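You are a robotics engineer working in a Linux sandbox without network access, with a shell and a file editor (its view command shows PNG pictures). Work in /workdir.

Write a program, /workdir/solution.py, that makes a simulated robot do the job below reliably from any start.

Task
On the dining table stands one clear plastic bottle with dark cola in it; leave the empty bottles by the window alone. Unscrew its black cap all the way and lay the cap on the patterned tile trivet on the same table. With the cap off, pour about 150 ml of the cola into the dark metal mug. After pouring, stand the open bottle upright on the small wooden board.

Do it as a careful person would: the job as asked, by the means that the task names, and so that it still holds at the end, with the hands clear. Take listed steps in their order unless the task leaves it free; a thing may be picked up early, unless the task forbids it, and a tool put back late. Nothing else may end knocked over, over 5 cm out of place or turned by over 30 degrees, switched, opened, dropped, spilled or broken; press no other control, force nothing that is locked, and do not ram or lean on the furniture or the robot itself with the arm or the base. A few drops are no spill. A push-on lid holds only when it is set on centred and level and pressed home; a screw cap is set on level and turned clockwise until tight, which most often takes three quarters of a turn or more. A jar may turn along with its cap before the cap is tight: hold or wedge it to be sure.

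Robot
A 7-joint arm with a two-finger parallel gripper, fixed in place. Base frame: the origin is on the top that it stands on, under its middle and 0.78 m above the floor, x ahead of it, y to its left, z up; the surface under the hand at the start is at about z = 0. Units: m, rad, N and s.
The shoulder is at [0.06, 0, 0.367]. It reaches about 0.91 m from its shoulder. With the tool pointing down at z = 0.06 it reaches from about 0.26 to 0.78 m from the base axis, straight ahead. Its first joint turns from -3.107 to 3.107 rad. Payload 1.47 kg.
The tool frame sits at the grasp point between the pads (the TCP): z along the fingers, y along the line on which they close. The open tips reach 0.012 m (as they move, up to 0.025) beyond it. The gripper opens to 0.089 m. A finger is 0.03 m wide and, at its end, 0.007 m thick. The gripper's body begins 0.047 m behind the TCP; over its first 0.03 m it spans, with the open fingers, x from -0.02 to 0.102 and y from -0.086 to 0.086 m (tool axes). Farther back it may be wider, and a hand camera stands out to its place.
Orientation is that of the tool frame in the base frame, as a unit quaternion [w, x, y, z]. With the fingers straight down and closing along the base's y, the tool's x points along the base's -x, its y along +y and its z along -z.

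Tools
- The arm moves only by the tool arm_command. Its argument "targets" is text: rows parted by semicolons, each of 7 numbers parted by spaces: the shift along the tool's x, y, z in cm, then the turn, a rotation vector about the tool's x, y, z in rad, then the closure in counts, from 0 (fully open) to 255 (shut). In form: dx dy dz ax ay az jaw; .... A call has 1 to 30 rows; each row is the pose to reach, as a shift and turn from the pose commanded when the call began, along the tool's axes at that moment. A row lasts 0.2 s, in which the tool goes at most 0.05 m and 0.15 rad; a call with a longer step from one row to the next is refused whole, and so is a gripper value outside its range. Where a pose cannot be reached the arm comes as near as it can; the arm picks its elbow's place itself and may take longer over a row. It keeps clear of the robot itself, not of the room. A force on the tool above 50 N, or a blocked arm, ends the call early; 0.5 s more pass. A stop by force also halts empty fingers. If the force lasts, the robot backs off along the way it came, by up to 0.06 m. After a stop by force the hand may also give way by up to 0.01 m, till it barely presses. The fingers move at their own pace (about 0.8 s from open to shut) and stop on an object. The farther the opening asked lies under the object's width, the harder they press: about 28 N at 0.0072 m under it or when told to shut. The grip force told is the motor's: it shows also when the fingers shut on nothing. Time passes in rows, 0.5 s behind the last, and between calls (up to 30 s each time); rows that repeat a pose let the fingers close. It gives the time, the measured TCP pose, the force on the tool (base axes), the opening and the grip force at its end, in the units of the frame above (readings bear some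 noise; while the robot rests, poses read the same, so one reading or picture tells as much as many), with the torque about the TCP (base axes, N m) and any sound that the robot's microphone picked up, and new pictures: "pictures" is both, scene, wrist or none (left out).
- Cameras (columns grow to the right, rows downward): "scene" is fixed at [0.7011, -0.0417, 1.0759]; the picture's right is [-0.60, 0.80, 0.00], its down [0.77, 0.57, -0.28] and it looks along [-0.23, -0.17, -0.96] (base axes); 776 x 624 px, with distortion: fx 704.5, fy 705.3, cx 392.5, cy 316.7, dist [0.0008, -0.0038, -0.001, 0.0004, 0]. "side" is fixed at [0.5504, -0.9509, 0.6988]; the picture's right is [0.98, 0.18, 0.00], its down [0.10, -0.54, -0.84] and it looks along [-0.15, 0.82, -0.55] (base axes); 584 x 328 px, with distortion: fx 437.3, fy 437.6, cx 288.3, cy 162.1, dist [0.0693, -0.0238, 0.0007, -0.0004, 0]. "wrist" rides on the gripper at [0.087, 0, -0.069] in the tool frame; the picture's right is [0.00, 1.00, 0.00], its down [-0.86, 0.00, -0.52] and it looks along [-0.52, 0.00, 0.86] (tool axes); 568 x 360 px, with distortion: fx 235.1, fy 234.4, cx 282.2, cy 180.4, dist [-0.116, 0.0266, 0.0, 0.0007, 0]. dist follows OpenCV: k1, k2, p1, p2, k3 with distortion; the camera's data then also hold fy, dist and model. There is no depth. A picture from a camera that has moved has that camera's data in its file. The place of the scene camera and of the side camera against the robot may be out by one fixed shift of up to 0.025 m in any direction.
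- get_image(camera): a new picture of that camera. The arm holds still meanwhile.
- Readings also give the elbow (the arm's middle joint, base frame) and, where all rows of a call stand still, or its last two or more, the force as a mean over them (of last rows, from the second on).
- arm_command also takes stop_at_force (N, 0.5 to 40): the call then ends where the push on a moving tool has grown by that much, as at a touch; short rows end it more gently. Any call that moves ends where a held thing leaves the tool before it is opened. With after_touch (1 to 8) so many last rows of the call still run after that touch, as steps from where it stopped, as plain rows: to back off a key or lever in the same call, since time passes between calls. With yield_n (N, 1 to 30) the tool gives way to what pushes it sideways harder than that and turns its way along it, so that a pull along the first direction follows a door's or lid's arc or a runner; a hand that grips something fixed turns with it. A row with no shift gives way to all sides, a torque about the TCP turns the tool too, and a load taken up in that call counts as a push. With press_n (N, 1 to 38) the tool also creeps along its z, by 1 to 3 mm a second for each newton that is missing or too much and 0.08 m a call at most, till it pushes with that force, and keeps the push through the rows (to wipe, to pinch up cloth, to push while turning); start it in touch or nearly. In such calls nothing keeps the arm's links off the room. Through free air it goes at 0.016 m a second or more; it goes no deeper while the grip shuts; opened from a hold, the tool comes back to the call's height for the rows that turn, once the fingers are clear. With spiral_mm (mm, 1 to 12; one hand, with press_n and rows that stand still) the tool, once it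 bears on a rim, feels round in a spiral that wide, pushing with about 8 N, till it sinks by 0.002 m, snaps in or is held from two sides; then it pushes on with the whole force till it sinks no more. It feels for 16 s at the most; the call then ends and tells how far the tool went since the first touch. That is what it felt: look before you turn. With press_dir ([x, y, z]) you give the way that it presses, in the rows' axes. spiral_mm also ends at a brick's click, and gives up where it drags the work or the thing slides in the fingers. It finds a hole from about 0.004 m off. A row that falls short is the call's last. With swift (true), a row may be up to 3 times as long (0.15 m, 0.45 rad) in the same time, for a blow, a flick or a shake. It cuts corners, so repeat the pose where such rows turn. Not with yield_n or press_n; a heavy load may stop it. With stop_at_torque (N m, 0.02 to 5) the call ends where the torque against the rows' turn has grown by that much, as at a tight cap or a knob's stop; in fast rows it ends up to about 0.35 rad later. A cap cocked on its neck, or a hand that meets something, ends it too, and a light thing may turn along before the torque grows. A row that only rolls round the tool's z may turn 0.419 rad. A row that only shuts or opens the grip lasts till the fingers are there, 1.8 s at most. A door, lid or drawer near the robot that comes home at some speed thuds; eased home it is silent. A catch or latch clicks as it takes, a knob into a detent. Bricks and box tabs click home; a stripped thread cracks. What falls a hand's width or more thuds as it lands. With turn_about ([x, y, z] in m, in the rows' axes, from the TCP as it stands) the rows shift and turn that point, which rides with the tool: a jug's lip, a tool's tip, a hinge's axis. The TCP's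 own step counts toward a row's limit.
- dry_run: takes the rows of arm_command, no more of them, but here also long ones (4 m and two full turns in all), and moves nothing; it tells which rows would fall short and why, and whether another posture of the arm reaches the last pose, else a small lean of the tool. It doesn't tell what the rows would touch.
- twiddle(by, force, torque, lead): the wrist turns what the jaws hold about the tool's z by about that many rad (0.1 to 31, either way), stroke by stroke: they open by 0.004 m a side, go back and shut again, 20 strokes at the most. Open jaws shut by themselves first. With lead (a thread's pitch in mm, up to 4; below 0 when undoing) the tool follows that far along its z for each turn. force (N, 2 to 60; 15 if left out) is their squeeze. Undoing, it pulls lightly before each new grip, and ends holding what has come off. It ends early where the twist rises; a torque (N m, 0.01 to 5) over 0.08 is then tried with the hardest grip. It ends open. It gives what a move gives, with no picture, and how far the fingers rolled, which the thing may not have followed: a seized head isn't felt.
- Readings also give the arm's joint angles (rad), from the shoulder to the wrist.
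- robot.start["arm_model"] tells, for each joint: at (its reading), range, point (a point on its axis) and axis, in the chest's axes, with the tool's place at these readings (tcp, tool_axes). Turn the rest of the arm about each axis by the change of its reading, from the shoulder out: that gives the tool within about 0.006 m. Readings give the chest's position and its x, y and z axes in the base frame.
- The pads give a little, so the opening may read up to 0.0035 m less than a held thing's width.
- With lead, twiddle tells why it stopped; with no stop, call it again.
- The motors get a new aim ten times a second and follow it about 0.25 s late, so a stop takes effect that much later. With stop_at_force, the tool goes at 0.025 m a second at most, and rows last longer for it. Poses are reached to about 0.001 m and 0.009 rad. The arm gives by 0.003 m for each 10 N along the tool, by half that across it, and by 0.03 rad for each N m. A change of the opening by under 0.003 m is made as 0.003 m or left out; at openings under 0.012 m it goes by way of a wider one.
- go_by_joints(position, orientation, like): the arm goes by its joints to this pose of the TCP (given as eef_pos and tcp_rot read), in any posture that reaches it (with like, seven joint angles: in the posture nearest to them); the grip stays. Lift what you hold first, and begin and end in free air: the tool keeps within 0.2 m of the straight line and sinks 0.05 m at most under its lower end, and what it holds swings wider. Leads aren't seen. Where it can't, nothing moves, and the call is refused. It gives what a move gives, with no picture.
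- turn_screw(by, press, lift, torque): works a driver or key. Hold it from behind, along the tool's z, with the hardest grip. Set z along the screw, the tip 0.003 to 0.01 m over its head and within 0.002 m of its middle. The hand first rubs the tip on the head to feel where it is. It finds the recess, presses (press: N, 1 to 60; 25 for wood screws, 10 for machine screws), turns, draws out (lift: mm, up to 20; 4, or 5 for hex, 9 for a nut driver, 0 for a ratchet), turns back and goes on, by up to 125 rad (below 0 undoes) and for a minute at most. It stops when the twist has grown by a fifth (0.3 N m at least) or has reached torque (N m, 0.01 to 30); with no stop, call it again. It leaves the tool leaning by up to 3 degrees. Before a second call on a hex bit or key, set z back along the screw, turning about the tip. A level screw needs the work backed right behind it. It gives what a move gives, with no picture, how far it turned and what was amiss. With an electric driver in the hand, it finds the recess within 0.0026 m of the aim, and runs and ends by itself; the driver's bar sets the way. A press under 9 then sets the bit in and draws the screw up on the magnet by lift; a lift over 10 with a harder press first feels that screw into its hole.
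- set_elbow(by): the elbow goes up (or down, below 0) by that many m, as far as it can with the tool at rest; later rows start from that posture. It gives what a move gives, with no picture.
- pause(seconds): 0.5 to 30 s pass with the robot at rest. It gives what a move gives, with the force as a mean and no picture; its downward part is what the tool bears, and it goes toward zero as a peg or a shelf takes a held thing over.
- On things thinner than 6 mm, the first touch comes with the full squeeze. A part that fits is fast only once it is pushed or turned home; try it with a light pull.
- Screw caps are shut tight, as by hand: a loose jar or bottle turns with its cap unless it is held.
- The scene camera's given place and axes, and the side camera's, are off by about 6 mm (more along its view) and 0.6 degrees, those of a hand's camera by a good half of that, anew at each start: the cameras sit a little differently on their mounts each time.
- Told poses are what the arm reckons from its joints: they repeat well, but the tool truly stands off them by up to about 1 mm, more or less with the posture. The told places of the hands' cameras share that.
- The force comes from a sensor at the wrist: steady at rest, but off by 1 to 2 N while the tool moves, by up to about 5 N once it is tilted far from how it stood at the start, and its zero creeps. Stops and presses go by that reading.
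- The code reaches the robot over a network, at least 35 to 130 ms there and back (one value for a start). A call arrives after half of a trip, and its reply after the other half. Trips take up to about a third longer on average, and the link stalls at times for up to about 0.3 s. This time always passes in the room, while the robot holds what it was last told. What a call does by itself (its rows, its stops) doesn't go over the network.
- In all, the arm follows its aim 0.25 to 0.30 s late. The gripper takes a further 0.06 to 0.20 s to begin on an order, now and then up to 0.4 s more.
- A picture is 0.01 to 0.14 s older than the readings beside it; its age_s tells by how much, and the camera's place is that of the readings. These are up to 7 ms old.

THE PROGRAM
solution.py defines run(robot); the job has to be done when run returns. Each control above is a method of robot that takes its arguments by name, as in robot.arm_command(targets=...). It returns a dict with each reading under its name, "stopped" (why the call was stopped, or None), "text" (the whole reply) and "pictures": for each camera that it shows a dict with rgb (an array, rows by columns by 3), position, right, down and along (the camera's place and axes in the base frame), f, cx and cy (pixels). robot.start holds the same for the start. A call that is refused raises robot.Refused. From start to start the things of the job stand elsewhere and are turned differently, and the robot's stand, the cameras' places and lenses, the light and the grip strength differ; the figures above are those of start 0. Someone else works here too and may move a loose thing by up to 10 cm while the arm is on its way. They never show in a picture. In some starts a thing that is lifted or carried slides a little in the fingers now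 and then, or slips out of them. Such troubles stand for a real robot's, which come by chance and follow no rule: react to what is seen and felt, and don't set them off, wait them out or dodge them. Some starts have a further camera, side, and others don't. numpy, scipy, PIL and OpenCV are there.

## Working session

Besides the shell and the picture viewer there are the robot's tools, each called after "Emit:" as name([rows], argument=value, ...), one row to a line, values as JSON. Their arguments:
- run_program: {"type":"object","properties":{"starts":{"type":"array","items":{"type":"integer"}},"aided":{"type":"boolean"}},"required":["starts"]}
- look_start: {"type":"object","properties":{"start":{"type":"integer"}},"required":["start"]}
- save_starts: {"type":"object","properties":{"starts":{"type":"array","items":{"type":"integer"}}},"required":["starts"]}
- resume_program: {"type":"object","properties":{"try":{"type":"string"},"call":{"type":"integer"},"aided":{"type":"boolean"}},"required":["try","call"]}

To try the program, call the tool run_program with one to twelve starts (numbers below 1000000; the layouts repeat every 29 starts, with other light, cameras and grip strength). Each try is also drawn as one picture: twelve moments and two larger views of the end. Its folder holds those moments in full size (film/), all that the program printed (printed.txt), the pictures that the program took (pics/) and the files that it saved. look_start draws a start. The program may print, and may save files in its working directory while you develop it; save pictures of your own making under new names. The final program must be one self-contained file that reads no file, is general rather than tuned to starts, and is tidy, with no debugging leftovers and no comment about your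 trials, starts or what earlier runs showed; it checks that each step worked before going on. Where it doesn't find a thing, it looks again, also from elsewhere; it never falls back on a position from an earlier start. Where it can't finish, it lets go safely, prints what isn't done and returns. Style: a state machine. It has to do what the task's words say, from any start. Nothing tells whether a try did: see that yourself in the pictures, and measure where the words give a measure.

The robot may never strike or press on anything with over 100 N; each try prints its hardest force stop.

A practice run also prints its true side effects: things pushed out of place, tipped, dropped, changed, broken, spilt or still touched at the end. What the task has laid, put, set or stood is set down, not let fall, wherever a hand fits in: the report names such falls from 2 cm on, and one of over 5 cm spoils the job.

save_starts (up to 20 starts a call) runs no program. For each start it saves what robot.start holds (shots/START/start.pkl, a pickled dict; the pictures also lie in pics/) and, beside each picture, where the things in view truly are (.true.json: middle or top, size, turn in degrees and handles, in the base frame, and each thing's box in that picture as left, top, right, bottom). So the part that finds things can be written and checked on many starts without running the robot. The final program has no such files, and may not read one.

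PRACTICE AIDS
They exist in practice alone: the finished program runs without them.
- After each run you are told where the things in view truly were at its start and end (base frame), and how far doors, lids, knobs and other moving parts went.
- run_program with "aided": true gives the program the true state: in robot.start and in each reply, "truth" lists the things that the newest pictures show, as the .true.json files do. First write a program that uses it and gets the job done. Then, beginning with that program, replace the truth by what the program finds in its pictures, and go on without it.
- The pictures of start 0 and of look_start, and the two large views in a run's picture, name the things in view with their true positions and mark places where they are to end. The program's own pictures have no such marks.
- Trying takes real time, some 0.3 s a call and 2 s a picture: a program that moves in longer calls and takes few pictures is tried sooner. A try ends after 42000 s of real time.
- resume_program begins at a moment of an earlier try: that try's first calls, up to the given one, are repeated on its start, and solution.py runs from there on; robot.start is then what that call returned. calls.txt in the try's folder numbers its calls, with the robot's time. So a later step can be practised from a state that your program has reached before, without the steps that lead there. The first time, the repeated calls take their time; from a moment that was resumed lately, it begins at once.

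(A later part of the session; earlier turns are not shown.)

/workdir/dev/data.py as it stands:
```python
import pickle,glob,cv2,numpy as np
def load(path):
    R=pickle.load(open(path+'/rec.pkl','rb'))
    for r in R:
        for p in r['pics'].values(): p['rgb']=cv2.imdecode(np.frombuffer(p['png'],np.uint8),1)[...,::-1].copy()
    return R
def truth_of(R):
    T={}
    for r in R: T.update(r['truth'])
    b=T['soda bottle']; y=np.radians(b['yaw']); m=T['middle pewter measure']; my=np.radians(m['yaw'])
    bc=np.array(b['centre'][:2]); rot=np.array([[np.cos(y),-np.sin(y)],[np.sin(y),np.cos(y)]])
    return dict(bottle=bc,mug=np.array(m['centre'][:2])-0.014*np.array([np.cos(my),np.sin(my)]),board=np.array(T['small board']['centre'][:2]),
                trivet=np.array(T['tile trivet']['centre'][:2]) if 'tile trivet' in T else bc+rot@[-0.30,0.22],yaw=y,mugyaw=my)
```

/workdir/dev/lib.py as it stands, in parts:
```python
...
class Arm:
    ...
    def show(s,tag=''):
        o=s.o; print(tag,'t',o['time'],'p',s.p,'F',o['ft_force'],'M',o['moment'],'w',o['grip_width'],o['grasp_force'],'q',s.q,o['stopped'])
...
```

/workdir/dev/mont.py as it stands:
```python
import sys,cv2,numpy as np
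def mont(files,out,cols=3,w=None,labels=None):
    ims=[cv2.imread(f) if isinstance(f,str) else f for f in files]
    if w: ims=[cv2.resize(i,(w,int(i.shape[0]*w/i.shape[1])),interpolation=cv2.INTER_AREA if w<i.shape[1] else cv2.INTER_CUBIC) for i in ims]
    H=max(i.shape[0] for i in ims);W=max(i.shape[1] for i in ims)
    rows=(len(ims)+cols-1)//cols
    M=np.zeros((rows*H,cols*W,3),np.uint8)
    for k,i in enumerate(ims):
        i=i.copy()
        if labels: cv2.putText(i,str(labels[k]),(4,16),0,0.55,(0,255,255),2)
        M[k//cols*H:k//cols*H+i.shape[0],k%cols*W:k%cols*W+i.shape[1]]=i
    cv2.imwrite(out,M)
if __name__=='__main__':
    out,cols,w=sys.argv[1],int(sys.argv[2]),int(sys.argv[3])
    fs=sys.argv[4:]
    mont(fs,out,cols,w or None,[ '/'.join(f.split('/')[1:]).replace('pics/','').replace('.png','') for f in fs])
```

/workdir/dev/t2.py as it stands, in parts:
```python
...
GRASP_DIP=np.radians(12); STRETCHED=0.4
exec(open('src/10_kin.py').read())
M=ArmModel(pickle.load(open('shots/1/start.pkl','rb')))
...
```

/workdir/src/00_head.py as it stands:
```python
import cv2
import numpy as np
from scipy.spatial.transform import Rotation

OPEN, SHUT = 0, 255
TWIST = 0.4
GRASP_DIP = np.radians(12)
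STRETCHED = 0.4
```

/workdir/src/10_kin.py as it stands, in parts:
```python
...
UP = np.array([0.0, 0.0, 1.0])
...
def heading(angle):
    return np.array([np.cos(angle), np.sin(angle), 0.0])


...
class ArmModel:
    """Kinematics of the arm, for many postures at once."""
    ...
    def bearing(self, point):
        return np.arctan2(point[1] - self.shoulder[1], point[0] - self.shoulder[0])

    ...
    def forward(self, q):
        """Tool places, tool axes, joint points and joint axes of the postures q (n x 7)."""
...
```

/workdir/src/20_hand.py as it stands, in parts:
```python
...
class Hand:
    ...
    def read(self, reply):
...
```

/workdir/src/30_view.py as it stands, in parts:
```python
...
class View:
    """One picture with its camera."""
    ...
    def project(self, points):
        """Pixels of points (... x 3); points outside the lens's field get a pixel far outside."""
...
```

View /workdir/view/a.png

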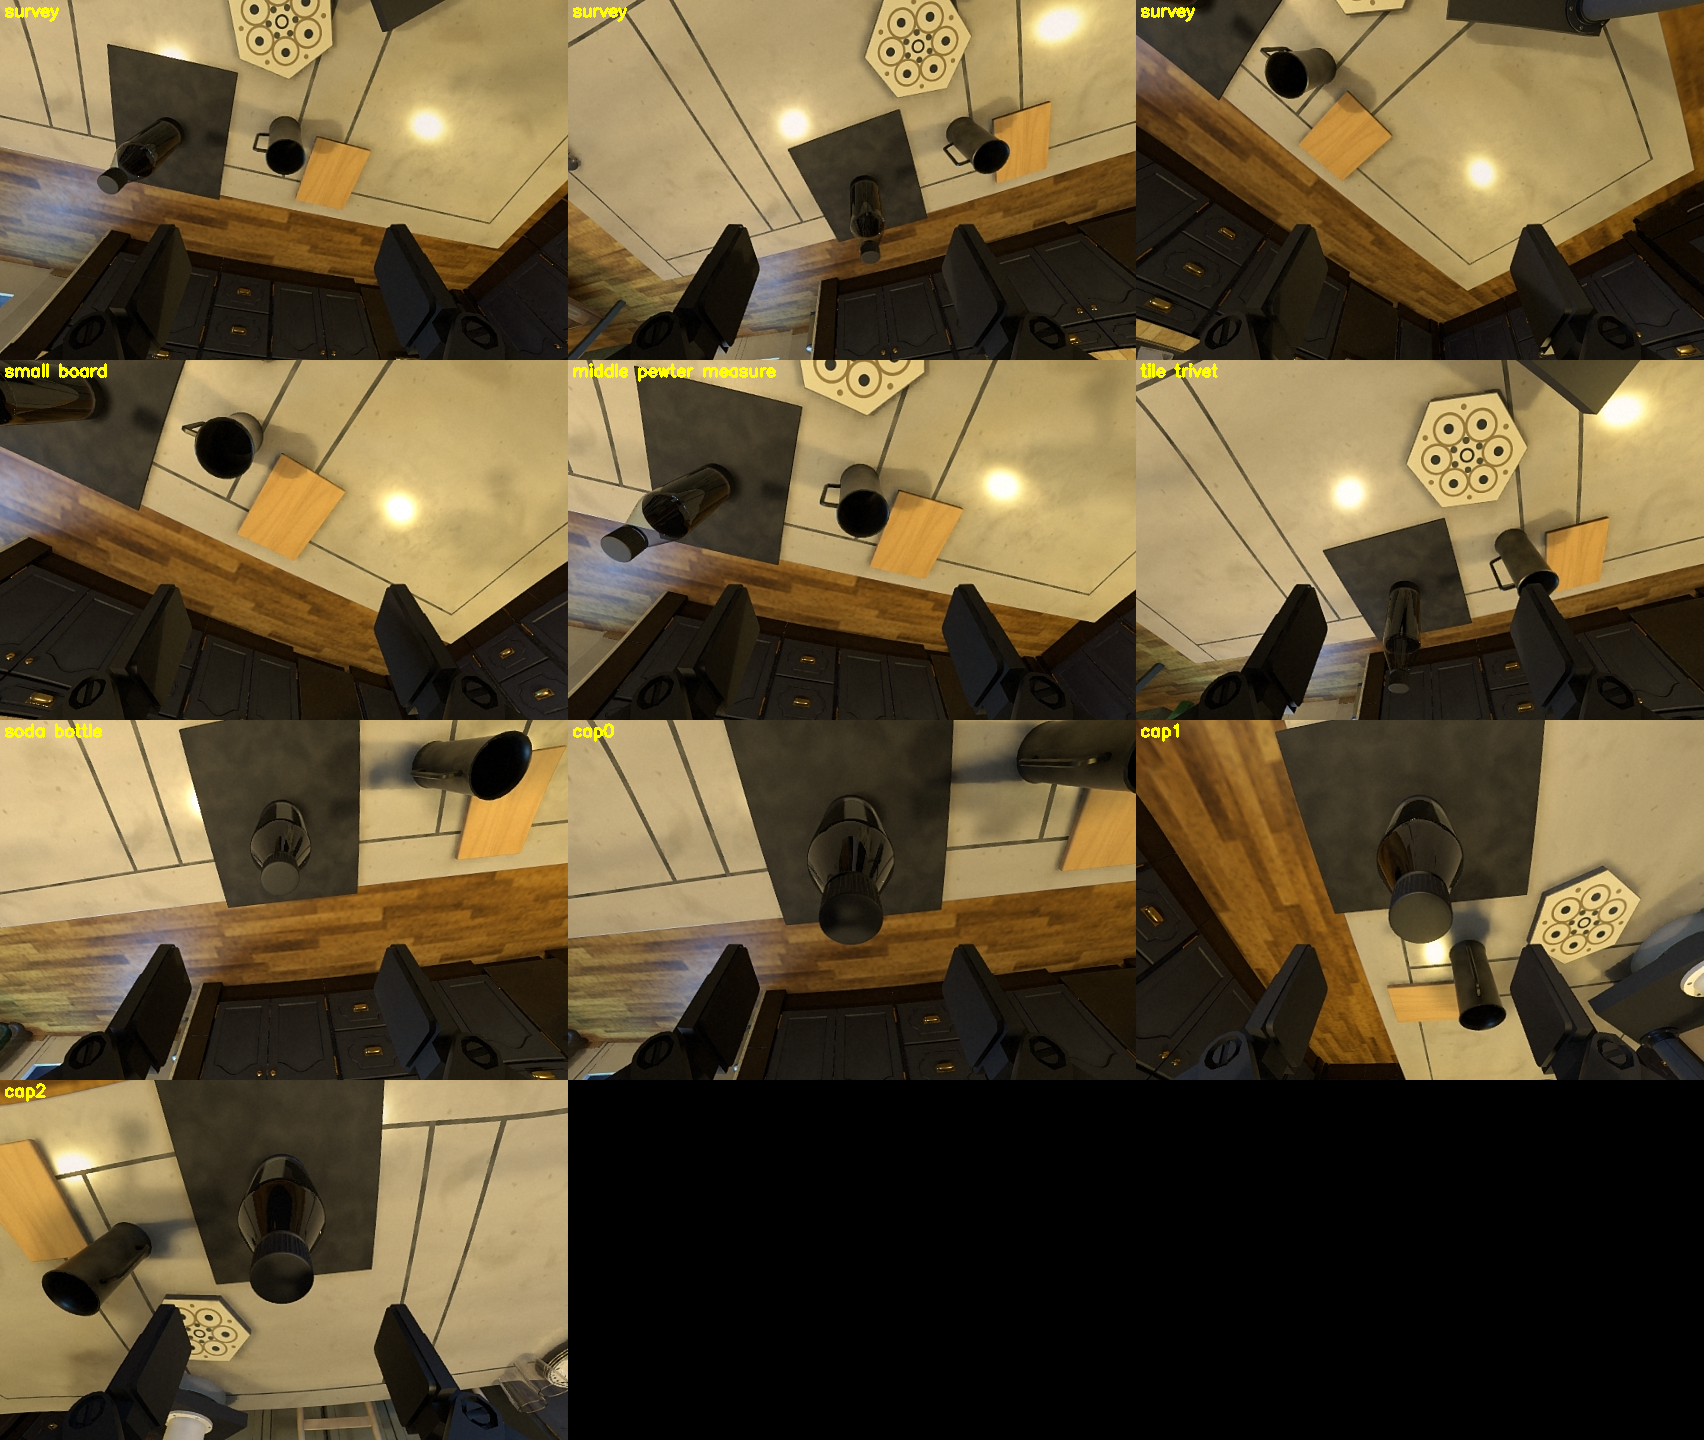

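```bash
cd /workdir; ls runs/010_start1/pics | grep png | tr '\n' ' '; cd runs/010_start1/pics; python3 ../../../dev/mont.py ../../../view/a.png 3 568 052_wrist.png 058_wrist.png 061_wrist.png 062_wrist.png 077_wrist.png 077_scene.png 077_side.png 2>&1 | tail -1; cd /workdir; python3 - <<'E'
import pickle,json,glob,numpy as np
s=pickle.load(open('shots/0/start.pkl','rb')); print(s.keys()); print(s['arm_model'])
print(open('shots/0/pics/'+sorted(__import__('os').listdir('shots/0/pics'))[0]).read()[:600])
import os; print(os.listdir('shots/0/pics'))
E
```

```text
048_scene.png 048_wrist.png 051_scene.png 051_wrist.png 052_scene.png 052_wrist.png 053_scene.png 053_wrist.png 055_scene.png 055_wrist.png 058_scene.png 058_wrist.png 059_scene.png 059_wrist.png 077_scene.png 077_wrist.png 078_scene.png 079_side.png 086_scene.png 087_side.png 094_scene.png 095_side.png 102_scene.png 103_side.png 110_scene.png 111_side.png 118_scene.png 119_side.png 126_scene.png 127_side.png 133_scene.png 134_side.png 140_scene.png 141_side.png 147_scene.png 148_side.png 154_scene.png 155_side.png 161_scene.png 162_side.png 168_scene.png 169_side.png 175_scene.png 176_side.png 182_scene.png 183_side.png 200_scene.png 200_wrist.png AttributeError: 'NoneType' object has no attribute 'shape'
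dict_keys(['stopped', 'text', 'time', 'eef_pos', 'tcp_rot', 'ft_force', 'moment', 'grip_width', 'grasp_force', 'joint angles', 'elbow', 'chest position', 'chest axes', 'pictures', 'arm_model'])
{'at': [-0.92694, -0.28344, 0.07295, 2.14955, 0.02147, 1.27496, 2.27818], 'range': [[-3.05433, 3.05433], [-2.02458, 2.05949], [-3.05433, 3.05433], [-0.05236, 3.15905], [-3.05433, 3.05433], [-1.65806, 3.10669], [-3.05433, 3.05433]], 'point': [[0.06, 0.0, 0.0], [0.06, 0.0, 0.0], [0.0108, 0.0655, 0.2813], [0.044, 0.0276, 0.296], [0.2729, -0.2374, 0.2702], [0.2729, -0.2374, 0.2702], [0.3223, -0.2951, 0.1732]], 'axis': [[0.0, 0.0, 1.0], [0.7998, 0.6003, 0.0], [-0.1679, 0.2237, 0.9601], [0.7557, 0.6546, -0.0204], [0.6218, -0.7269, -0.2917], [0.7599, 0.65, 0.0001], [0.0, 0.0002, -1.0]], 'slides': [False, False, False, False, False, False, False], 'tcp': [0.3223, -0.2951, 0.0234], 'tool_axes': [[-1.0, -0.0003, 0.0], [-0.0003, 1.0, 0.0002], [0.0, 0.0002, -1.0]]}
{"position": [0.7011, -0.0417, 1.0759], "right": [-0.5995, 0.8004, 0.0], "down": [0.7676, 0.5749, -0.2836], "along": [-0.227, -0.17, -0.959], "f": 704.5, "cx": 392.5, "cy": 316.7, "fy": 705.3, "dist": [0.0008, -0.0038, -0.001, 0.0004, 0], "model": "radial", "age_s": 0.048}
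['000_wrist.true.json', '000_scene.png', '000_side.true.json', '000_wrist.json', '000_scene.json', '000_scene.true.json', '000_wrist.png', '000_side.json', '000_side.png']
```

```bash
cd /workdir/runs/010_start1/pics; python3 ../../../dev/mont.py ../../../view/a.png 3 568 052_wrist.png 058_wrist.png 059_wrist.png 077_wrist.png 077_scene.png 167_side.png 168_scene.png 169_side.png 2>&1 | tail -1;  python3 ../../../dev/mont.py ../../../view/a.png 3 568 052_wrist.png 058_wrist.png 059_wrist.png 077_wrist.png 200_wrist.png 169_side.png 077_scene.png  168_scene.png 059_scene.png
```

```text
AttributeError: 'NoneType' object has no attribute 'shape'
```

View /workdir/view/a.png

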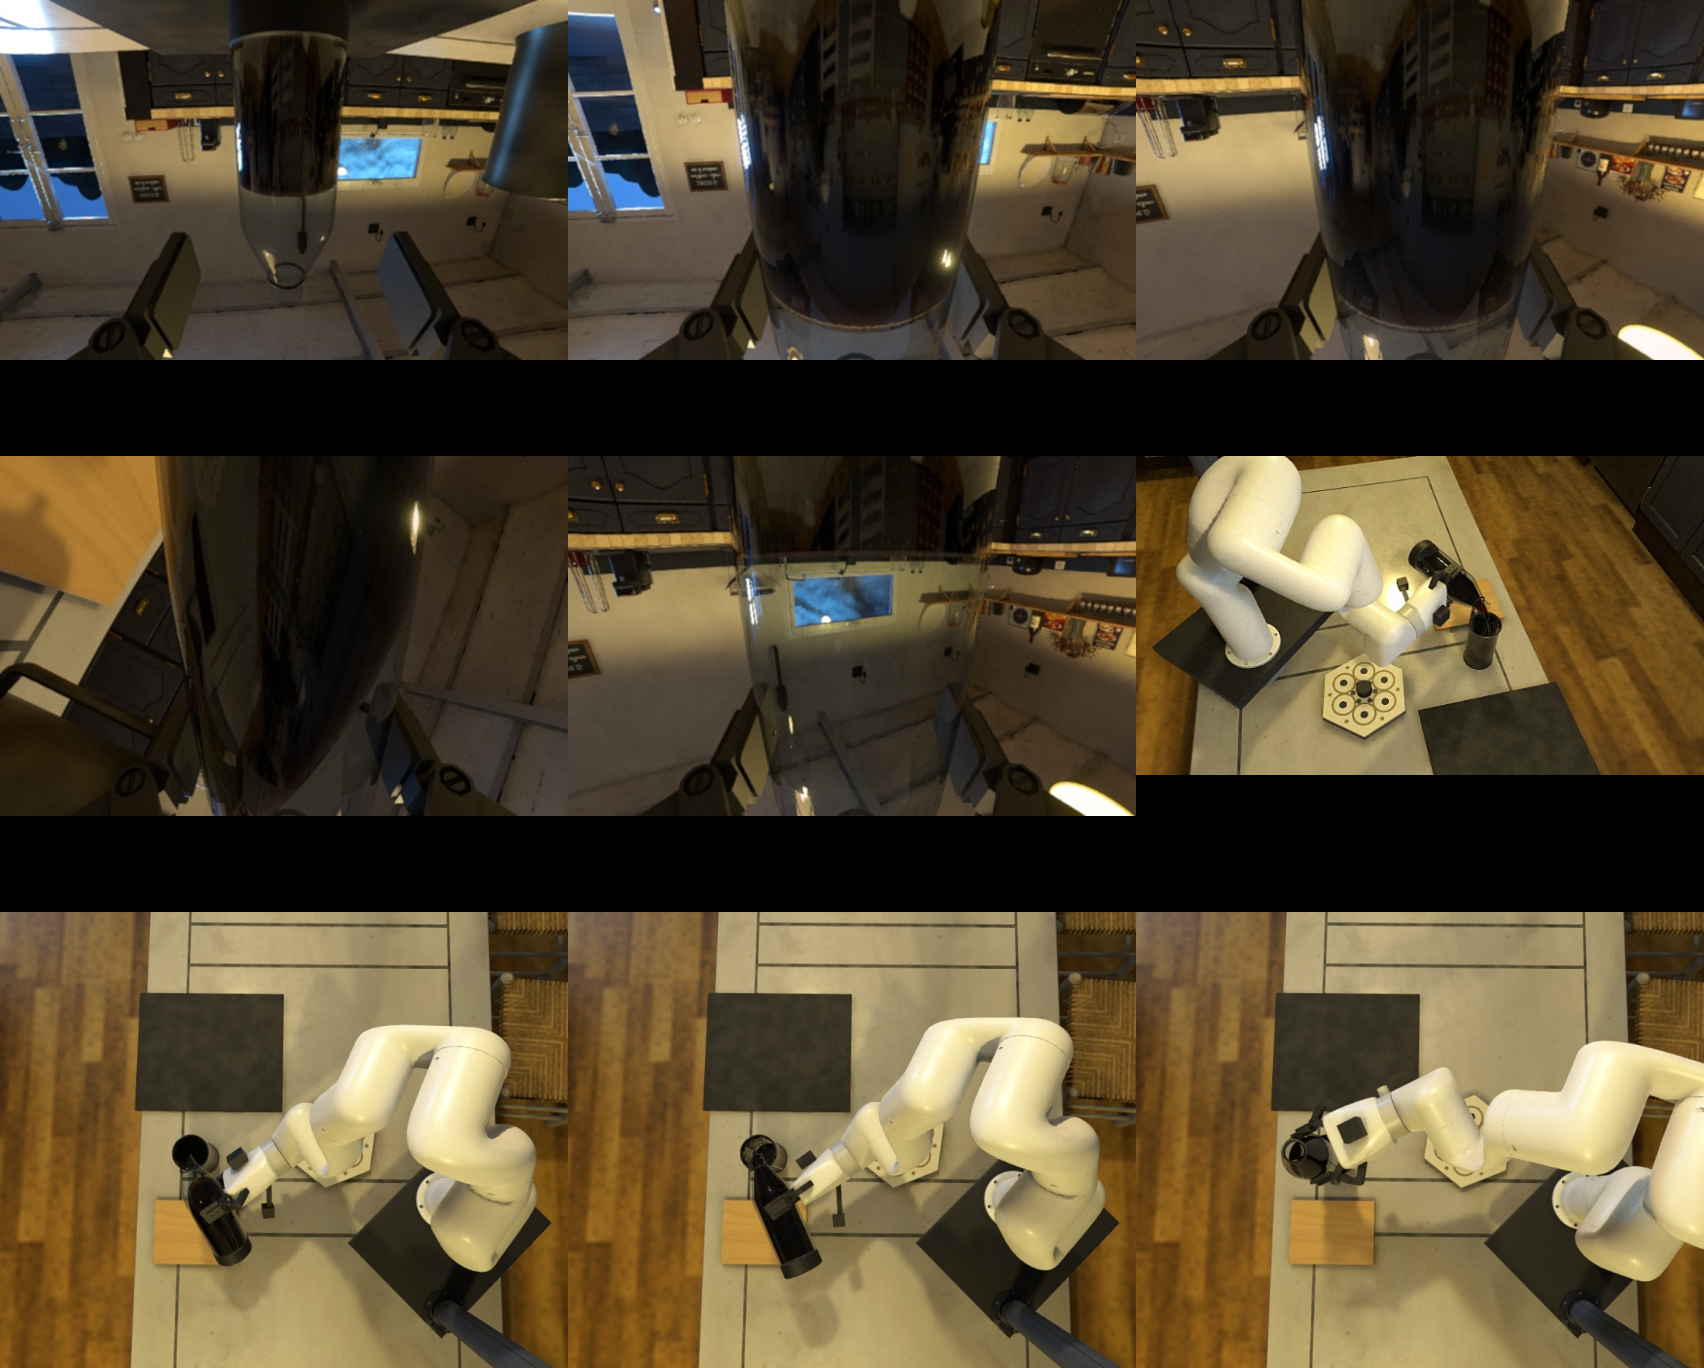

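```bash
cd /workdir; cat > dev/prof.py <<'E'
import sys,json; sys.path.insert(0,'dev')
exec(''.join(open(f).read() for f in ['src/00_head.py','src/10_kin.py','src/30_view.py']))
def loadpic(p):
    d=json.load(open(p+'.json')); d['rgb']=cv2.imread(p+'.png')[...,::-1].copy(); return d
d=loadpic('runs/010_start1/pics/052_wrist'); v=View(d)
im=cv2.resize((255*(d['rgb'][...,::-1]/255.)**0.6).astype(np.uint8),None,fx=4,fy=4,interpolation=cv2.INTER_CUBIC)
c=np.array([0.6925,0.127,0.005]); t=v.origin-c; a=np.arctan2(t[1],t[0]); D=np.hypot(*t[:2])
for z,r in [(0,.04),(.022,.04),(.1,.04),(.15,.04),(.17,.04),(.18,.04),(.19,.035),(.2,.03),(.21,.025),(.22,.02),(.228,.019),(.248,.015)]:
    for s in (-1,1):
        p=c+UP*z+r*heading(a+s*np.arccos(r/D)); u=v.project(p)*4+1.5
        cv2.circle(im,tuple(int(k) for k in u),2,(0,0,255),-1)
        if s>0: cv2.putText(im,str(z),(int(u[0])+10,int(u[1])),0,0.4,(0,255,255),1)
cv2.imwrite('view/a.png',im[:1250,700:1600])
E
python3 dev/prof.py
```

```text
(no output)
```

View /workdir/view/a.png

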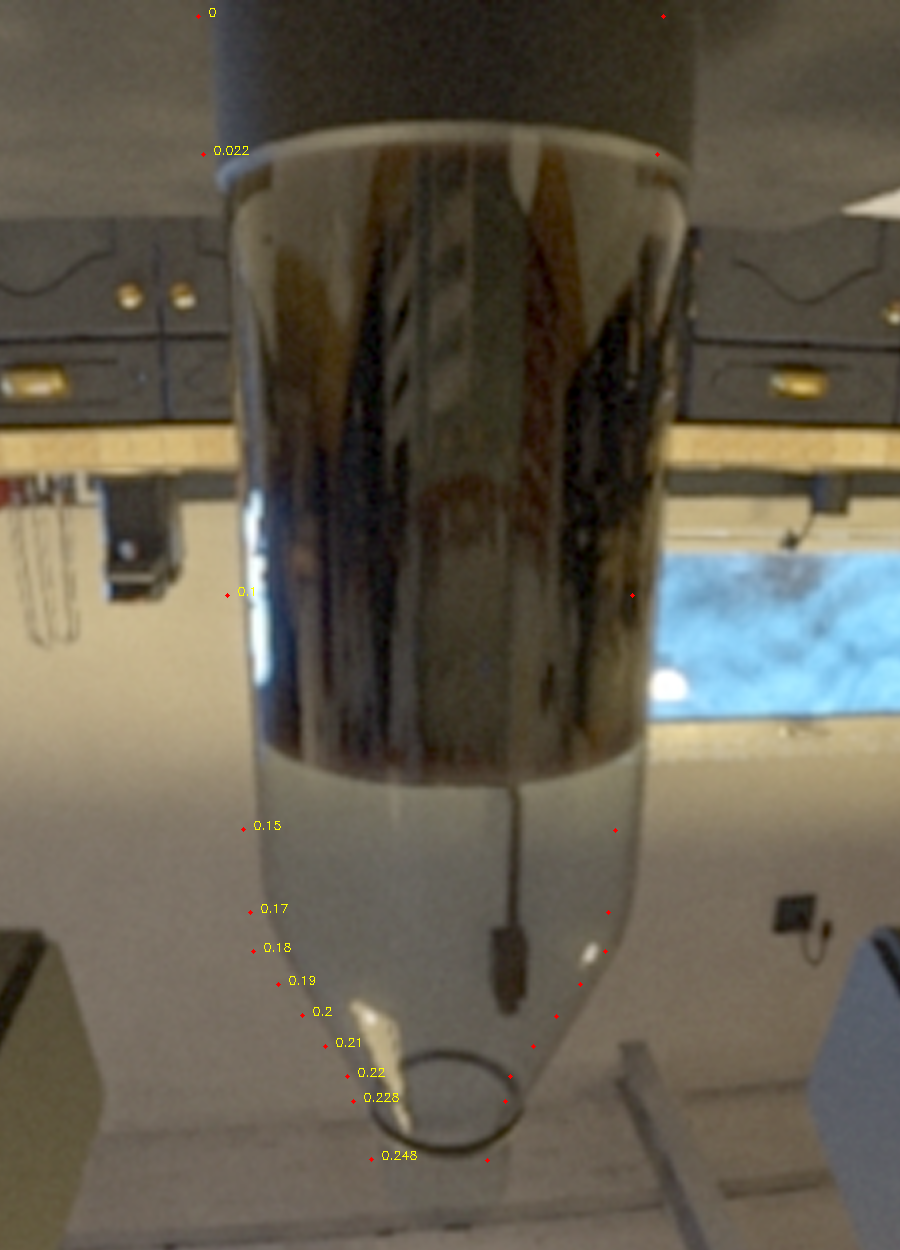

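```bash
cd /workdir; cat > src/30_view.py <<'E'
# ------------------------------------------------------------------ pictures


class View:
    """One picture with its camera, whose told place is corrected by `shift`."""

    def __init__(self, picture, shift=0.0):
        self.origin = np.array(picture["position"], float) + shift
        self.axes = np.array([picture["right"], picture["down"], picture["along"]], float)
        self.focal = np.array([picture["f"], picture.get("fy", picture["f"])], np.float32)
        self.centre = np.array([picture["cx"], picture["cy"]], np.float32)
        self.lens = np.array(picture.get("dist", np.zeros(5)), float)
        rgb = np.log(cv2.GaussianBlur(np.asarray(picture["rgb"], np.float32), (0, 0), 0.9) + 10)
        self.light = rgb.mean(2)
        self.warmth = rgb[..., 0] - rgb[..., 1]
        self.free = np.ones_like(self.light)
        down, right = np.gradient(rgb, axis=(0, 1))
        strength = (right ** 2 + down ** 2).mean(2) + FAINT_EDGE ** 2
        slant = np.dstack([(down ** 2 - right ** 2).mean(2), -2 * (right * down).mean(2)])
        self.edges = cv2.GaussianBlur(slant / strength[..., None], (0, 0), 0.8)

    def project(self, points):
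        """Pixels of points (... x 3); points outside the lens's field get a pixel far outside."""
        local = ((points - self.origin) @ self.axes.T).astype(np.float32)
        depth = np.maximum(local[..., 2], 1e-3)
        x, y = local[..., 0] / depth, local[..., 1] / depth
        r2 = np.minimum(x * x + y * y, 4.0)
        k1, k2, p1, p2, k3 = self.lens.tolist()
        radial = 1 + r2 * (k1 + r2 * (k2 + r2 * k3))
        bent = np.stack([x * radial + 2 * p1 * x * y + p2 * (r2 + 2 * x * x),
                         y * radial + p1 * (r2 + 2 * y * y) + 2 * p2 * x * y], -1)
        return np.where(r2[..., None] < 4.0, bent * self.focal + self.centre, np.float32(-1e4))

    def sample(self, layer, points):
        """A layer's values at points (n x m x 3), and how free the sight of each is."""
        pixels = self.project(points)
        return (cv2.remap(layer, pixels, None, cv2.INTER_LINEAR),
                cv2.remap(self.free, pixels, None, cv2.INTER_LINEAR))

    def trace(self, lines):
        """How well edges run along each piece of the lines (n x m x 3), and its free sight."""
        pixels = self.project(lines)
        middle = (pixels[:, 1:] + pixels[:, :-1]) / 2
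        x, y = np.moveaxis(np.diff(pixels, axis=1), -1, 0)
        edge = cv2.remap(self.edges, middle, None, cv2.INTER_LINEAR)
        along = (edge[..., 0] * (x * x - y * y) + edge[..., 1] * 2 * x * y) / (x * x + y * y + 1e-6)
        return along, cv2.remap(self.free, middle, None, cv2.INTER_LINEAR)

    def contrast(self, layer, high, low, clear):
        """Whether the layer is higher at the points `high` than at `low`, and their free sight."""
        (first, free_first), (second, free_second) = self.sample(layer, high), self.sample(layer, low)
        return np.tanh((first - second) / clear), free_first * free_second
E
sed -i 's/^STRETCHED = 0.4/STRETCHED = 0.4\nFAINT_EDGE = 0.012/' src/00_head.py
cat > src/40_things.py <<'E'
# ------------------------------------------------------------------ the things
# Each model gives, for many guesses (x, y, yaw) at once, the signs that a picture should show.


def around(guesses, radius, angles, z):
    """Points (n x m x 3) at `radius` and `angles` round each guess."""
    x = guesses[:, :1] + radius * np.cos(angles)
    y = guesses[:, 1:2] + radius * np.sin(angles)
    return np.stack(np.broadcast_arrays(x, y, z), -1)


def round_outline(view, guesses, rings, walls):
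    """Edges of a round thing: arcs (radius, z, from, to; 0 faces the camera) and cone walls."""
    dx, dy = view.origin[0] - guesses[:, :1], view.origin[1] - guesses[:, 1:2]
    facing, distance = np.arctan2(dy, dx), np.hypot(dx, dy) + 1e-6
    signs = []
    for radius, z, first, last in rings:
        angles = np.radians(np.arange(first, last + 1, 15))
        signs.append(view.trace(around(guesses, radius, facing + angles, z)))
    for (r0, z0), (r1, z1), pieces in walls:
        apex = r0 + (r1 - r0) / (z1 - z0) * (view.origin[2] - z0)
        aside = np.arccos(np.clip(apex / distance, -1, 1))
        radii, heights = np.linspace(r0, r1, pieces + 1), np.linspace(z0, z1, pieces + 1)
        signs += [view.trace(around(guesses, radii, facing + side * aside, heights)) for side in (-1, 1)]
    return signs


def cap_signs(view, guesses, top=0.257):
    return round_outline(view, guesses, [(0.019, top, 0, 360)], [((0.019, top - 0.024), (0.019, top), 3)])


def bottle_signs(view, guesses):
    return round_outline(view, guesses, [(0.041, 0.005, -75, 75), (0.04, 0.177, 60, 300), (0.019, 0.233, -90, 90)],
                         [((0.04, 0.005), (0.04, 0.177), 12), ((0.04, 0.177), (0.019, 0.233), 4)])


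def capped_signs(view, guesses):
    return bottle_signs(view, guesses) + cap_signs(view, guesses)


def mug_signs(view, guesses):
    angles = np.radians(np.arange(0, 360, 15))
    black = view.contrast(view.light, around(guesses, 0.047, angles, 0.151), around(guesses, 0.028, angles, 0.151), 0.5)
    return [black] + round_outline(view, guesses, [(0.04, 0.151, 0, 360), (0.04, 0.0, -75, 75)],
                                   [((0.04, 0.0), (0.04, 0.151), 8)])


def trivet_signs(view, guesses):
    angles = guesses[:, 2:] + np.radians(np.arange(0, 360, 60))

    def ring(radius, turned):
        return around(guesses, radius, angles + np.radians(turned), 0.016)

    pairs = [(ring(0.075, 0), ring(0.059, 0)), (ring(0.043, 0), ring(0.059, 0)),
             (ring(0.061, 16), ring(0.059, 0)), (ring(0.061, -16), ring(0.059, 0)),
             (ring(0.043, 0), ring(0.027, 30)), (ring(0.097, 0), ring(0.084, 0))]
    return [view.contrast(view.light, high, low, 0.3) for high, low in pairs]


def board_signs(view, guesses):
    steps = np.linspace(-0.85, 0.85, 7)
    rim = np.concatenate([1 + 1j * steps, -1 + 1j * steps, steps + 1j, steps - 1j])

    def frame(margin):
        spots = rim.real * (0.1 + margin) + 1j * rim.imag * (0.075 + margin)
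        return around(guesses, np.abs(spots), guesses[:, 2:] + np.angle(spots), 0.012)

    return [view.contrast(view.warmth, frame(-0.008), frame(0.008), 0.12)]


def match(signs, views, guesses):
    """The share of a thing's signs that the views bear out, for each guess."""
    total, seen = np.zeros(len(guesses)), np.zeros(len(guesses))
    for first in range(0, len(guesses), 4000):
        part = slice(first, first + 4000)
        for view in views:
            found, free = (np.hstack(each) for each in zip(*signs(view, guesses[part])))
            total[part] += (found * free).mean(1)
            seen[part] += free.mean(1)
    return total / np.maximum(seen, 0.7 * len(views))


def grid(xs, ys, yaws):
    return np.stack(np.meshgrid(xs, ys, yaws), -1).reshape(-1, 3)
E
cat > dev/p1.py <<'E'
import sys,time; sys.path.insert(0,'dev')
from data import *
exec(''.join(open(f).read() for f in ['src/00_head.py','src/10_kin.py','src/30_view.py','src/40_things.py']))
np.set_printoptions(precision=3,suppress=True,linewidth=170)
def top(signs,views,G,truth):
    s=match(signs,views,G); d=np.linalg.norm(G[:,:2]-truth,axis=1); near=d<0.035
    i=np.argmax(np.where(near,s,-9)); j=np.argmax(np.where(d>0.05,s,-9))
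    return '%.2f/%.2f e%2.0f'%(s[i],s[j],d[i]*1000)
for st in [0,2,3,4,5,6,7,8,9,10,11,12]:
    R=load('runs/011_start%d'%st); T=truth_of(R); t0=time.time()
    sv=[View(r['pics']['wrist']) for r in R if r['tag']=='survey']
    out=[]
    for n,signs,step,yaws in (('bottle',capped_signs,.005,[0]),('mug',mug_signs,.006,[0]),('trivet',trivet_signs,.008,np.radians(np.arange(0,60,10))),('board',board_signs,.012,np.radians(np.arange(0,180,10)))):
        G=grid(np.arange(-0.1,0.85,step),np.arange(-0.8,0.8,step),yaws); r=np.hypot(G[:,0]-.06,G[:,1]); G=G[(r>.15)&(r<.8)]
        out.append(n+' '+top(signs,sv,G,T[n]))
    print(st,' | '.join(out),'%.1fs'%(time.time()-t0))
E
python3 dev/p1.py
```

```text
0 bottle 0.49/0.19 e 5 | mug 0.73/0.59 e 8 | trivet 0.91/0.50 e 7 | board 0.78/0.35 e 4 9.1s
2 bottle 0.41/0.24 e 3 | mug 0.77/0.63 e 4 | trivet 0.81/0.52 e 9 | board 0.72/0.37 e 6 9.7s
3 bottle 0.61/0.27 e 4 | mug 0.72/0.60 e 2 | trivet 0.77/0.42 e 6 | board 0.72/0.32 e 6 9.1s
4 bottle 0.53/0.26 e 4 | mug 0.62/0.65 e 5 | trivet 0.80/0.44 e10 | board 0.73/0.33 e 9 7.8s
5 bottle 0.46/0.27 e 4 | mug 0.77/0.56 e 8 | trivet 0.89/0.53 e 4 | board 0.72/0.34 e10 7.1s
6 bottle 0.56/0.23 e 7 | mug 0.76/0.55 e 2 | trivet 0.87/0.51 e 2 | board 0.79/0.34 e 6 8.1s
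7 bottle 0.58/0.20 e 4 | mug 0.71/0.47 e 6 | trivet 0.81/0.47 e 3 | board 0.73/0.31 e 6 10.2s
8 bottle 0.59/0.21 e13 | mug 0.72/0.54 e 4 | trivet 0.77/0.51 e 7 | board 0.78/0.36 e 6 10.2s
9 bottle 0.35/0.21 e15 | mug 0.77/0.42 e 3 | trivet 0.93/0.53 e 6 | board 0.75/0.38 e17 10.2s
10 bottle 0.55/0.25 e 4 | mug 0.67/0.42 e 7 | trivet 0.93/0.48 e 2 | board 0.78/0.40 e 6 11.6s
11 bottle 0.50/0.24 e 3 | mug 0.76/0.66 e 2 | trivet 0.81/0.44 e 1 | board 0.82/0.37 e 7 11.5s
12 bottle 0.63/0.22 e 4 | mug 0.68/0.61 e 2 | trivet 0.69/0.45 e 3 | board 0.78/0.33 e 6 9.9s
```

```bash
cd /workdir; cat > dev/p2.py <<'E'
import sys,time; sys.path.insert(0,'dev')
from data import *
exec(''.join(open(f).read() for f in ['src/00_head.py','src/10_kin.py','src/30_view.py','src/40_things.py']))
np.set_printoptions(precision=3,suppress=True,linewidth=170)
def top(signs,views,G,truth):
    s=match(signs,views,G); d=np.linalg.norm(G[:,:2]-truth,axis=1); near=d<0.035
    i=np.argmax(np.where(near,s,-9)); j=np.argmax(np.where(d>0.05,s,-9))
    return '%.2f/%.2f e%2.0f'%(s[i],s[j],d[i]*1000)
for st in [0,2,3,4,5,6,7,8,9,10,11,12]:
    R=load('runs/011_start%d'%st); T=truth_of(R); t0=time.time()
    seen={}
    for r in R:
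        for n,t in r['truth'].items():
            if n in seen and np.linalg.norm(np.array(t['centre'])-seen[n])>0.002: print('   moved',n,r['tag'],seen[n],t['centre'])
            seen[n]=np.array(t['centre'])
    out=[]
    for n,tag,signs,step,yaws in (('bottle','soda bottle',capped_signs,.003,[0]),('mug','middle pewter measure',mug_signs,.004,[0]),('trivet','tile trivet',trivet_signs,.005,np.radians(np.arange(0,60,10))),('board','small board',board_signs,.008,np.radians(np.arange(0,180,10)))):
        sv=[View(r['pics']['wrist']) for r in R if r['tag']==tag]
        if not sv: out.append(n+' none'); continue
        a=np.arange(-.15,.15,step); G=grid(T[n][0]+a,T[n][1]+a,yaws)
        if n=='mug': G=G[np.linalg.norm(G[:,:2]-T['bottle'],axis=1)>0.08]
        out.append(n+' '+top(signs,sv,G,T[n]))
    sv=[View(r['pics']['wrist']) for r in R if r['tag']=='survey']; step=.006
    G=grid(np.arange(-0.1,0.85,step),np.arange(-0.8,0.8,step),[0]); r=np.hypot(G[:,0]-.06,G[:,1]); G=G[(r>.15)&(r<.8)]
    G=G[np.linalg.norm(G[:,:2]-T['bottle'],axis=1)>0.08]
    out.append('survey mug '+top(mug_signs,sv,G,T['mug']))
    print(st,' | '.join(out),'%.1fs'%(time.time()-t0))
E
python3 dev/p2.py; for s in 8 9; do cat runs/011_start$s/printed.txt; done
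```

```text
0 bottle 0.58/0.23 e 4 | mug 0.75/0.24 e 6 | trivet none | board 0.87/0.33 e 3 | survey mug 0.73/0.21 e 8 1.8s
2 bottle 0.52/0.27 e 4 | mug 0.79/0.23 e 3 | trivet none | board 0.83/0.36 e 6 | survey mug 0.77/0.25 e 4 1.7s
3 bottle 0.57/0.25 e 4 | mug 0.79/0.27 e 3 | trivet 0.97/0.63 e 5 | board 0.79/0.36 e 6 | survey mug 0.72/0.20 e 2 1.6s
4 bottle 0.53/0.33 e 9 | mug 0.73/0.25 e 6 | trivet none | board 0.82/0.34 e 6 | survey mug 0.62/0.24 e 5 1.7s
5 bottle 0.63/0.23 e 3 | mug 0.83/0.28 e 3 | trivet 0.91/0.57 e 5 | board 0.83/0.37 e 6 | survey mug 0.77/0.22 e 8 2.0s
6 bottle 0.59/0.24 e 3 | mug 0.82/0.26 e 3 | trivet none | board 0.83/0.35 e 3 | survey mug 0.76/0.23 e 2 2.0s
7 bottle 0.46/0.22 e 3 | mug 0.75/0.29 e 3 | trivet 0.94/0.60 e 5 | board 0.83/0.33 e 6 | survey mug 0.71/0.21 e 6 1.9s
8 bottle 0.53/0.22 e 4 | mug 0.70/0.23 e 3 | trivet none | board 0.83/0.36 e 8 | survey mug 0.72/0.21 e 4 1.7s
9 bottle 0.58/0.23 e 7 | mug 0.76/0.26 e 3 | trivet 0.92/0.55 e 5 | board 0.82/0.36 e 8 | survey mug 0.77/0.23 e 3 2.0s
10 bottle 0.58/0.26 e 3 | mug 0.80/0.25 e 3 | trivet none | board 0.79/0.36 e 6 | survey mug 0.67/0.23 e 7 1.6s
11 bottle 0.56/0.28 e 0 | mug 0.73/0.23 e 3 | trivet none | board 0.80/0.36 e 6 | survey mug 0.76/0.21 e 2 1.5s
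12 bottle 0.54/0.21 e 3 | mug 0.80/0.22 e 3 | trivet none | board 0.81/0.34 e 6 | survey mug 0.68/0.21 e 2 1.4s
[ 3.16388111e-01  2.08119794e-01 -2.22044605e-16] 0.6817240137248278
no tile trivet
[ 0.213  0.651 -0.023  1.189  0.012  1.306  2.738]
[0.48145316 0.18768876 0.        ] 0.41877153683180407
[ 0.15   0.806 -0.024  0.93   0.021  1.407  2.738]
```

```bash
cd /workdir; cat >> src/10_kin.py <<'E'

    def spheres(self, q):
        """Spheres that cover the arm and the hand: their middles (n x k x 3) and radii."""
        tcp, tool, points, _ = self.forward(q)
        shoulder, elbow, wrist = points[:, 0], points[:, 3], points[:, 4]
        links = [shoulder + share * (elbow - shoulder) for share in (0.0, 0.33, 0.66, 1.0)]
        links += [elbow + share * (wrist - elbow) for share in (0.2, 0.4, 0.6, 0.8, 1.0)]
        hand = tcp[:, None] + HAND_SPHERES[:, :3] @ tool.transpose(0, 2, 1)
        return np.hstack([np.stack(links, 1), hand]), np.concatenate([LINK_RADII, HAND_SPHERES[:, 3]])
E
cat >> src/00_head.py <<'E'
LINK_RADII = [0.1, 0.1, 0.09, 0.1, 0.1, 0.09, 0.07, 0.065, 0.065]
HAND_SPHERES = np.array([
    [0, 0, -0.25, 0.055], [0, 0, -0.2, 0.048], [0, 0, -0.155, 0.048], [0, 0, -0.11, 0.048],
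    [0, 0.045, -0.065, 0.042], [0, -0.045, -0.065, 0.042], [0, 0.055, -0.015, 0.028], [0, -0.055, -0.015, 0.028],
    [0.087, 0, -0.069, 0.025], [0.05, 0, -0.075, 0.02], [-0.04, 0, -0.09, 0.03]])
E
cat > dev/p3.py <<'E'
import sys,json,pickle; sys.path.insert(0,'dev')
from mont import mont
exec(''.join(open(f).read() for f in ['src/00_head.py','src/10_kin.py','src/30_view.py','src/40_things.py']))
def loadpic(p):
    d=json.load(open(p+'.json')); d['rgb']=cv2.imread(p+'.png')[...,::-1].copy(); return d
S=pickle.load(open('shots/1/start.pkl','rb')); M=ArmModel(S)
print(open('runs/010_start1/printed.txt').read()[:3000])
E
python3 dev/p3.py; grep -n "^60\|^86" runs/010_start1/printed.txt
```

```text
True
pre t 64.8 p [0.6303 0.0484 0.2902] F [-0.1, 0.6, -0.8] M [0.07, -0.08, -0.07] w 0.0887 0.1 q [-0.188  0.311 -0.073  2.192  1.791  1.176  0.644] None
     None soda b [0.692, 0.127, 0.129] yaw 79.0 tilt 0
low t 67.2 p [0.6296 0.0486 0.1395] F [0.0, 0.3, -0.7] M [0.07, -0.07, -0.03] w 0.0887 0.0 q [-0.195  0.714 -0.077  2.079  1.913  1.276  0.354] None
     None soda b [0.692, 0.127, 0.129] yaw 79.0 tilt 0
in t 71.8 p [0.6899 0.1246 0.1396] F [0.1, 0.8, -0.8] M [0.07, -0.08, -0.06] w 0.0887 0.0 q [-0.08   0.799  0.01   1.892  2.039  1.121  0.405] None
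     None soda b [0.692, 0.127, 0.129] yaw 79.0 tilt 0
tare t 74.4 p [0.6899 0.1244 0.1397] F [0.1, 0.8, -0.6] M [0.04, -0.06, -0.06] w 0.0887 0.1 q [-0.08   0.798  0.01   1.892  2.039  1.121  0.405] None
     [0.17, 0.91, -0.69] soda b [0.692, 0.127, 0.129] yaw 79.0 tilt 0
grip t 76.2 p [0.6899 0.1243 0.1397] F [0.1, 0.9, -0.6] M [0.08, -0.05, -0.16] w 0.0792 28.3 q [-0.08   0.798  0.01   1.892  2.039  1.121  0.405] None
     [0.12, 0.88, -0.52] soda b [0.692, 0.127, 0.129] yaw 79.0 tilt 0
lift t 80.5 p [0.6924 0.1271 0.1701] F [0.2, 0.7, -8.0] M [0.01, -0.02, -0.04] w 0.0792 28.0 q [-0.077  0.724  0.014  1.915  2.014  1.096  0.456] None
     [0.17, 0.86, -8.1] soda b [0.695, 0.13, 0.159] yaw 80.0 tilt 0
high t 82.9 p [0.6919 0.1263 0.3192] F [0.2, 0.8, -7.9] M [-0.01, -0.02, -0.05] w 0.0792 27.5 q [-0.07   0.38   0.023  1.998  1.892  0.993  0.731] None
     None soda b [0.694, 0.13, 0.309] yaw 80.0 tilt 0
over t 86.6 p [0.4927 0.329  0.3179] F [0.5, 0.3, -8.2] M [0.06, -0.01, 0.06] w 0.0792 28.2 q [0.145 0.065 0.246 2.424 2.07  0.956 0.578] None
     None soda b [0.494, 0.333, 0.307] yaw 98.0 tilt 1
10 t 89.5 p [0.4748 0.3345 0.3061] F [0.5, 0.6, -7.7] M [-0.04, -0.07, 0.04] w 0.0792 27.6 q [0.15  0.068 0.255 2.459 2.073 0.986 0.705] None
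     [0.54, 0.67, -7.92] soda b [0.474, 0.339, 0.296] yaw 98.0 tilt 10
20 t 92.7 p [0.4567 0.3414 0.2978] F [0.7, 0.6, -7.9] M [-0.04, -0.14, 0.06] w 0.0792 27.7 q [0.154 0.073 0.265 2.491 2.079 1.023 0.855] None
     [0.63, 0.5, -7.96] soda b [0.455, 0.346, 0.288] yaw 96.0 tilt 20
30 t 95.7 p [0.4414 0.3477 0.2637] F [0.6, 0.6, -8.1] M [-0.03, -0.21, 0.05] w 0.0792 28.2 q [0.154 0.171 0.271 2.505 2.101 1.08  0.916] None
     [0.5, 0.69, -7.96] soda b [0.438, 0.353, 0.254] yaw 94.0 tilt 30
40 t 98.5 p [0.4274 0.3529 0.2313] F [0.3, 0.6, -7.8] M [-0.1, -0.26, 0.03] w 0.0792 27.1 q [0.147 0.283 0.276 2.505 2.11  1.147 0.986] None
     [0.37, 0.62, -7.86] soda b [0.422, 0.359, 0.223] yaw 92.0 tilt 40
50 t 101.5 p [0.415  0.3567 0.1997] F [0.5, 0.8, -7.9] M [-0.1, -0.31, 0.04] w 0.0792 27.9 q [0.134 0.405 0.276 2.485 2.089 1.203 1.056] None
     [0.61, 0.67, -7.99] soda b [0.409, 0.363, 0.193] yaw 89.0 tilt 50
55 t 104.2 p [0.4108 0.3593 0.1849] F [0.5, 0.8, -8.0] M [-0.1, -0.33, 0.04] w 0.0792 27.7 q [0.159 0.468 0.25  2.471 2.094 1.244 1.101] None
     [0.43, 0.75, -7.82] soda b [0.404, 0.366, 0.179] yaw 87.0 tilt 55
60 t 106.8 p [0.4066 0.3597 0.1788] F [0.4, 
30:60 t 106.8 p [0.4066 0.3597 0.1788] F [0.4, 0.6, -8.0] M [-0.09, -0.35, 0.04] w 0.0792 28.1 q [0.147 0.501 0.253 2.466 2.082 1.267 1.159] None
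68:86.0 t 228.4 p [0.3976 0.3637 0.1872] F [0.6, 0.7, -6.5] M [0.01, -0.22, 0.06] w 0.0792 28.0 q [0.077 0.552 0.304 2.464 2.039 1.347 1.569] None
```

```bash
cd /workdir; cat >> src/30_view.py <<'E'

    def hide(self, middles, radii):
        """Marks what lies behind the spheres as out of sight."""
        depths = (middles - self.origin) @ self.axes[2]
        for pixel, radius, depth in zip(self.project(middles), radii, depths):
            if depth > radius:
                cv2.circle(self.free, (int(pixel[0]), int(pixel[1])), int(self.focal[0] * radius / depth), 0, -1)
E
cat > dev/p3.py <<'E'
import sys,json,pickle; sys.path.insert(0,'dev')
from mont import mont
exec(''.join(open(f).read() for f in ['src/00_head.py','src/10_kin.py','src/30_view.py','src/40_things.py']))
def loadpic(p):
    d=json.load(open(p+'.json')); d['rgb']=cv2.imread(p+'.png')[...,::-1].copy(); return d
S=pickle.load(open('shots/1/start.pkl','rb')); M=ArmModel(S)
ims=[]
for n,q in (('052_scene',[-0.195,0.714,-0.077,2.079,1.913,1.276,0.354]),('059_scene',[0.145,0.065,0.246,2.424,2.07,0.956,0.578]),('168_scene',[0.077,0.552,0.304,2.464,2.039,1.347,1.569]),('169_side',[0.077,0.552,0.304,2.464,2.039,1.347,1.569])):
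    d=loadpic('runs/010_start1/pics/'+n); v=View(d); c,r=M.spheres(np.array([q])); v.hide(c[0],r)
    im=d['rgb'][...,::-1].copy(); cs,_=cv2.findContours(1-v.free.astype(np.uint8),cv2.RETR_LIST,cv2.CHAIN_APPROX_NONE); cv2.drawContours(im,cs,-1,(0,0,255),1); ims.append(im)
mont(ims,'view/a.png',2,776)
v=View(loadpic('runs/010_start1/pics/059_scene'))
def back(v,u,z):
    d=np.r_[(np.array(u)-v.centre)/v.focal,1]@v.axes; return v.origin+d*(z-v.origin[2])/d[2]
k=776/568
for u in [(1581-1136,1315-912),(1485-1136,1243-912),(1686-1136,1222-912),(1578-1136,1337-912)]: print(back(v,np.array(u)*k,0.1))
import glob
L=[]
for s in range(29):
    T={}
    for f in glob.glob('shots/%d/pics/*.true.json'%s):
        j=json.load(open(f)); j=j['things'] if isinstance(j,dict) else j
        for t in j: T[t['name']]=t
    f=lambda n: '%4.0f %.2f'%(np.degrees(M.bearing(T[n]['centre'])),M.radius(T[n]['centre'])) if n in T else '   none  '
    print(s,f('soda bottle'),'|',f('middle pewter measure'),'|',f('small board'),'|',f('tile trivet'))
E
python3 dev/p3.py
```

```text
[-0.11137973  0.15729039  0.1       ]
[0.14043912 0.1987947  0.1       ]
[-0.13452818 -0.15163369  0.1       ]
[-0.13855993  0.19477713  0.1       ]
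0  -41 0.69 |  -17 0.61 |   -1 0.54 |  -46 0.32
1   11 0.65 |   37 0.55 |   53 0.56 |    none  
2   11 0.65 |   36 0.56 |   53 0.56 |    none  
3   15 0.62 |   41 0.47 |   58 0.57 |    none  
4   11 0.65 |   35 0.62 |   53 0.56 |    none  
5    8 0.67 |   49 0.36 |   48 0.56 |    7 0.30
6   11 0.65 |   34 0.63 |   53 0.56 |   15 0.27
7   15 0.62 |   42 0.45 |   58 0.57 |   25 0.25
8   11 0.65 |   38 0.60 |   53 0.56 |    none  
9    8 0.67 |   49 0.35 |   48 0.56 |    none  
10   11 0.65 |   34 0.67 |   53 0.56 |   15 0.27
11    5 0.64 |   30 0.56 |   49 0.51 |    none  
12   15 0.62 |   42 0.65 |   58 0.57 |    none  
13   15 0.62 |   63 0.40 |   58 0.57 |    none  
14   15 0.62 |   42 0.60 |   58 0.57 |    none  
15   11 0.65 |   38 0.63 |   53 0.56 |   15 0.27
16   15 0.62 |   41 0.57 |   58 0.57 |    none  
17   11 0.65 |   39 0.62 |   53 0.56 |    none  
18    8 0.67 |   34 0.67 |   48 0.56 |    none  
19    8 0.67 |   29 0.67 |   48 0.56 |    none  
20   11 0.65 |   32 0.51 |   53 0.56 |    none  
21   15 0.62 |   69 0.36 |   58 0.57 |    none  
22   11 0.65 |   33 0.58 |   53 0.56 |   15 0.27
23   11 0.65 |   31 0.51 |   53 0.56 |    none  
24   11 0.65 |   37 0.52 |   53 0.56 |   15 0.27
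25   11 0.65 |   59 0.35 |   53 0.56 |    none  
26   15 0.62 |   39 0.59 |   58 0.57 |    none  
27    5 0.64 |   32 0.62 |   49 0.51 |    none  
28   11 0.65 |   31 0.56 |   53 0.56 |    none  
```

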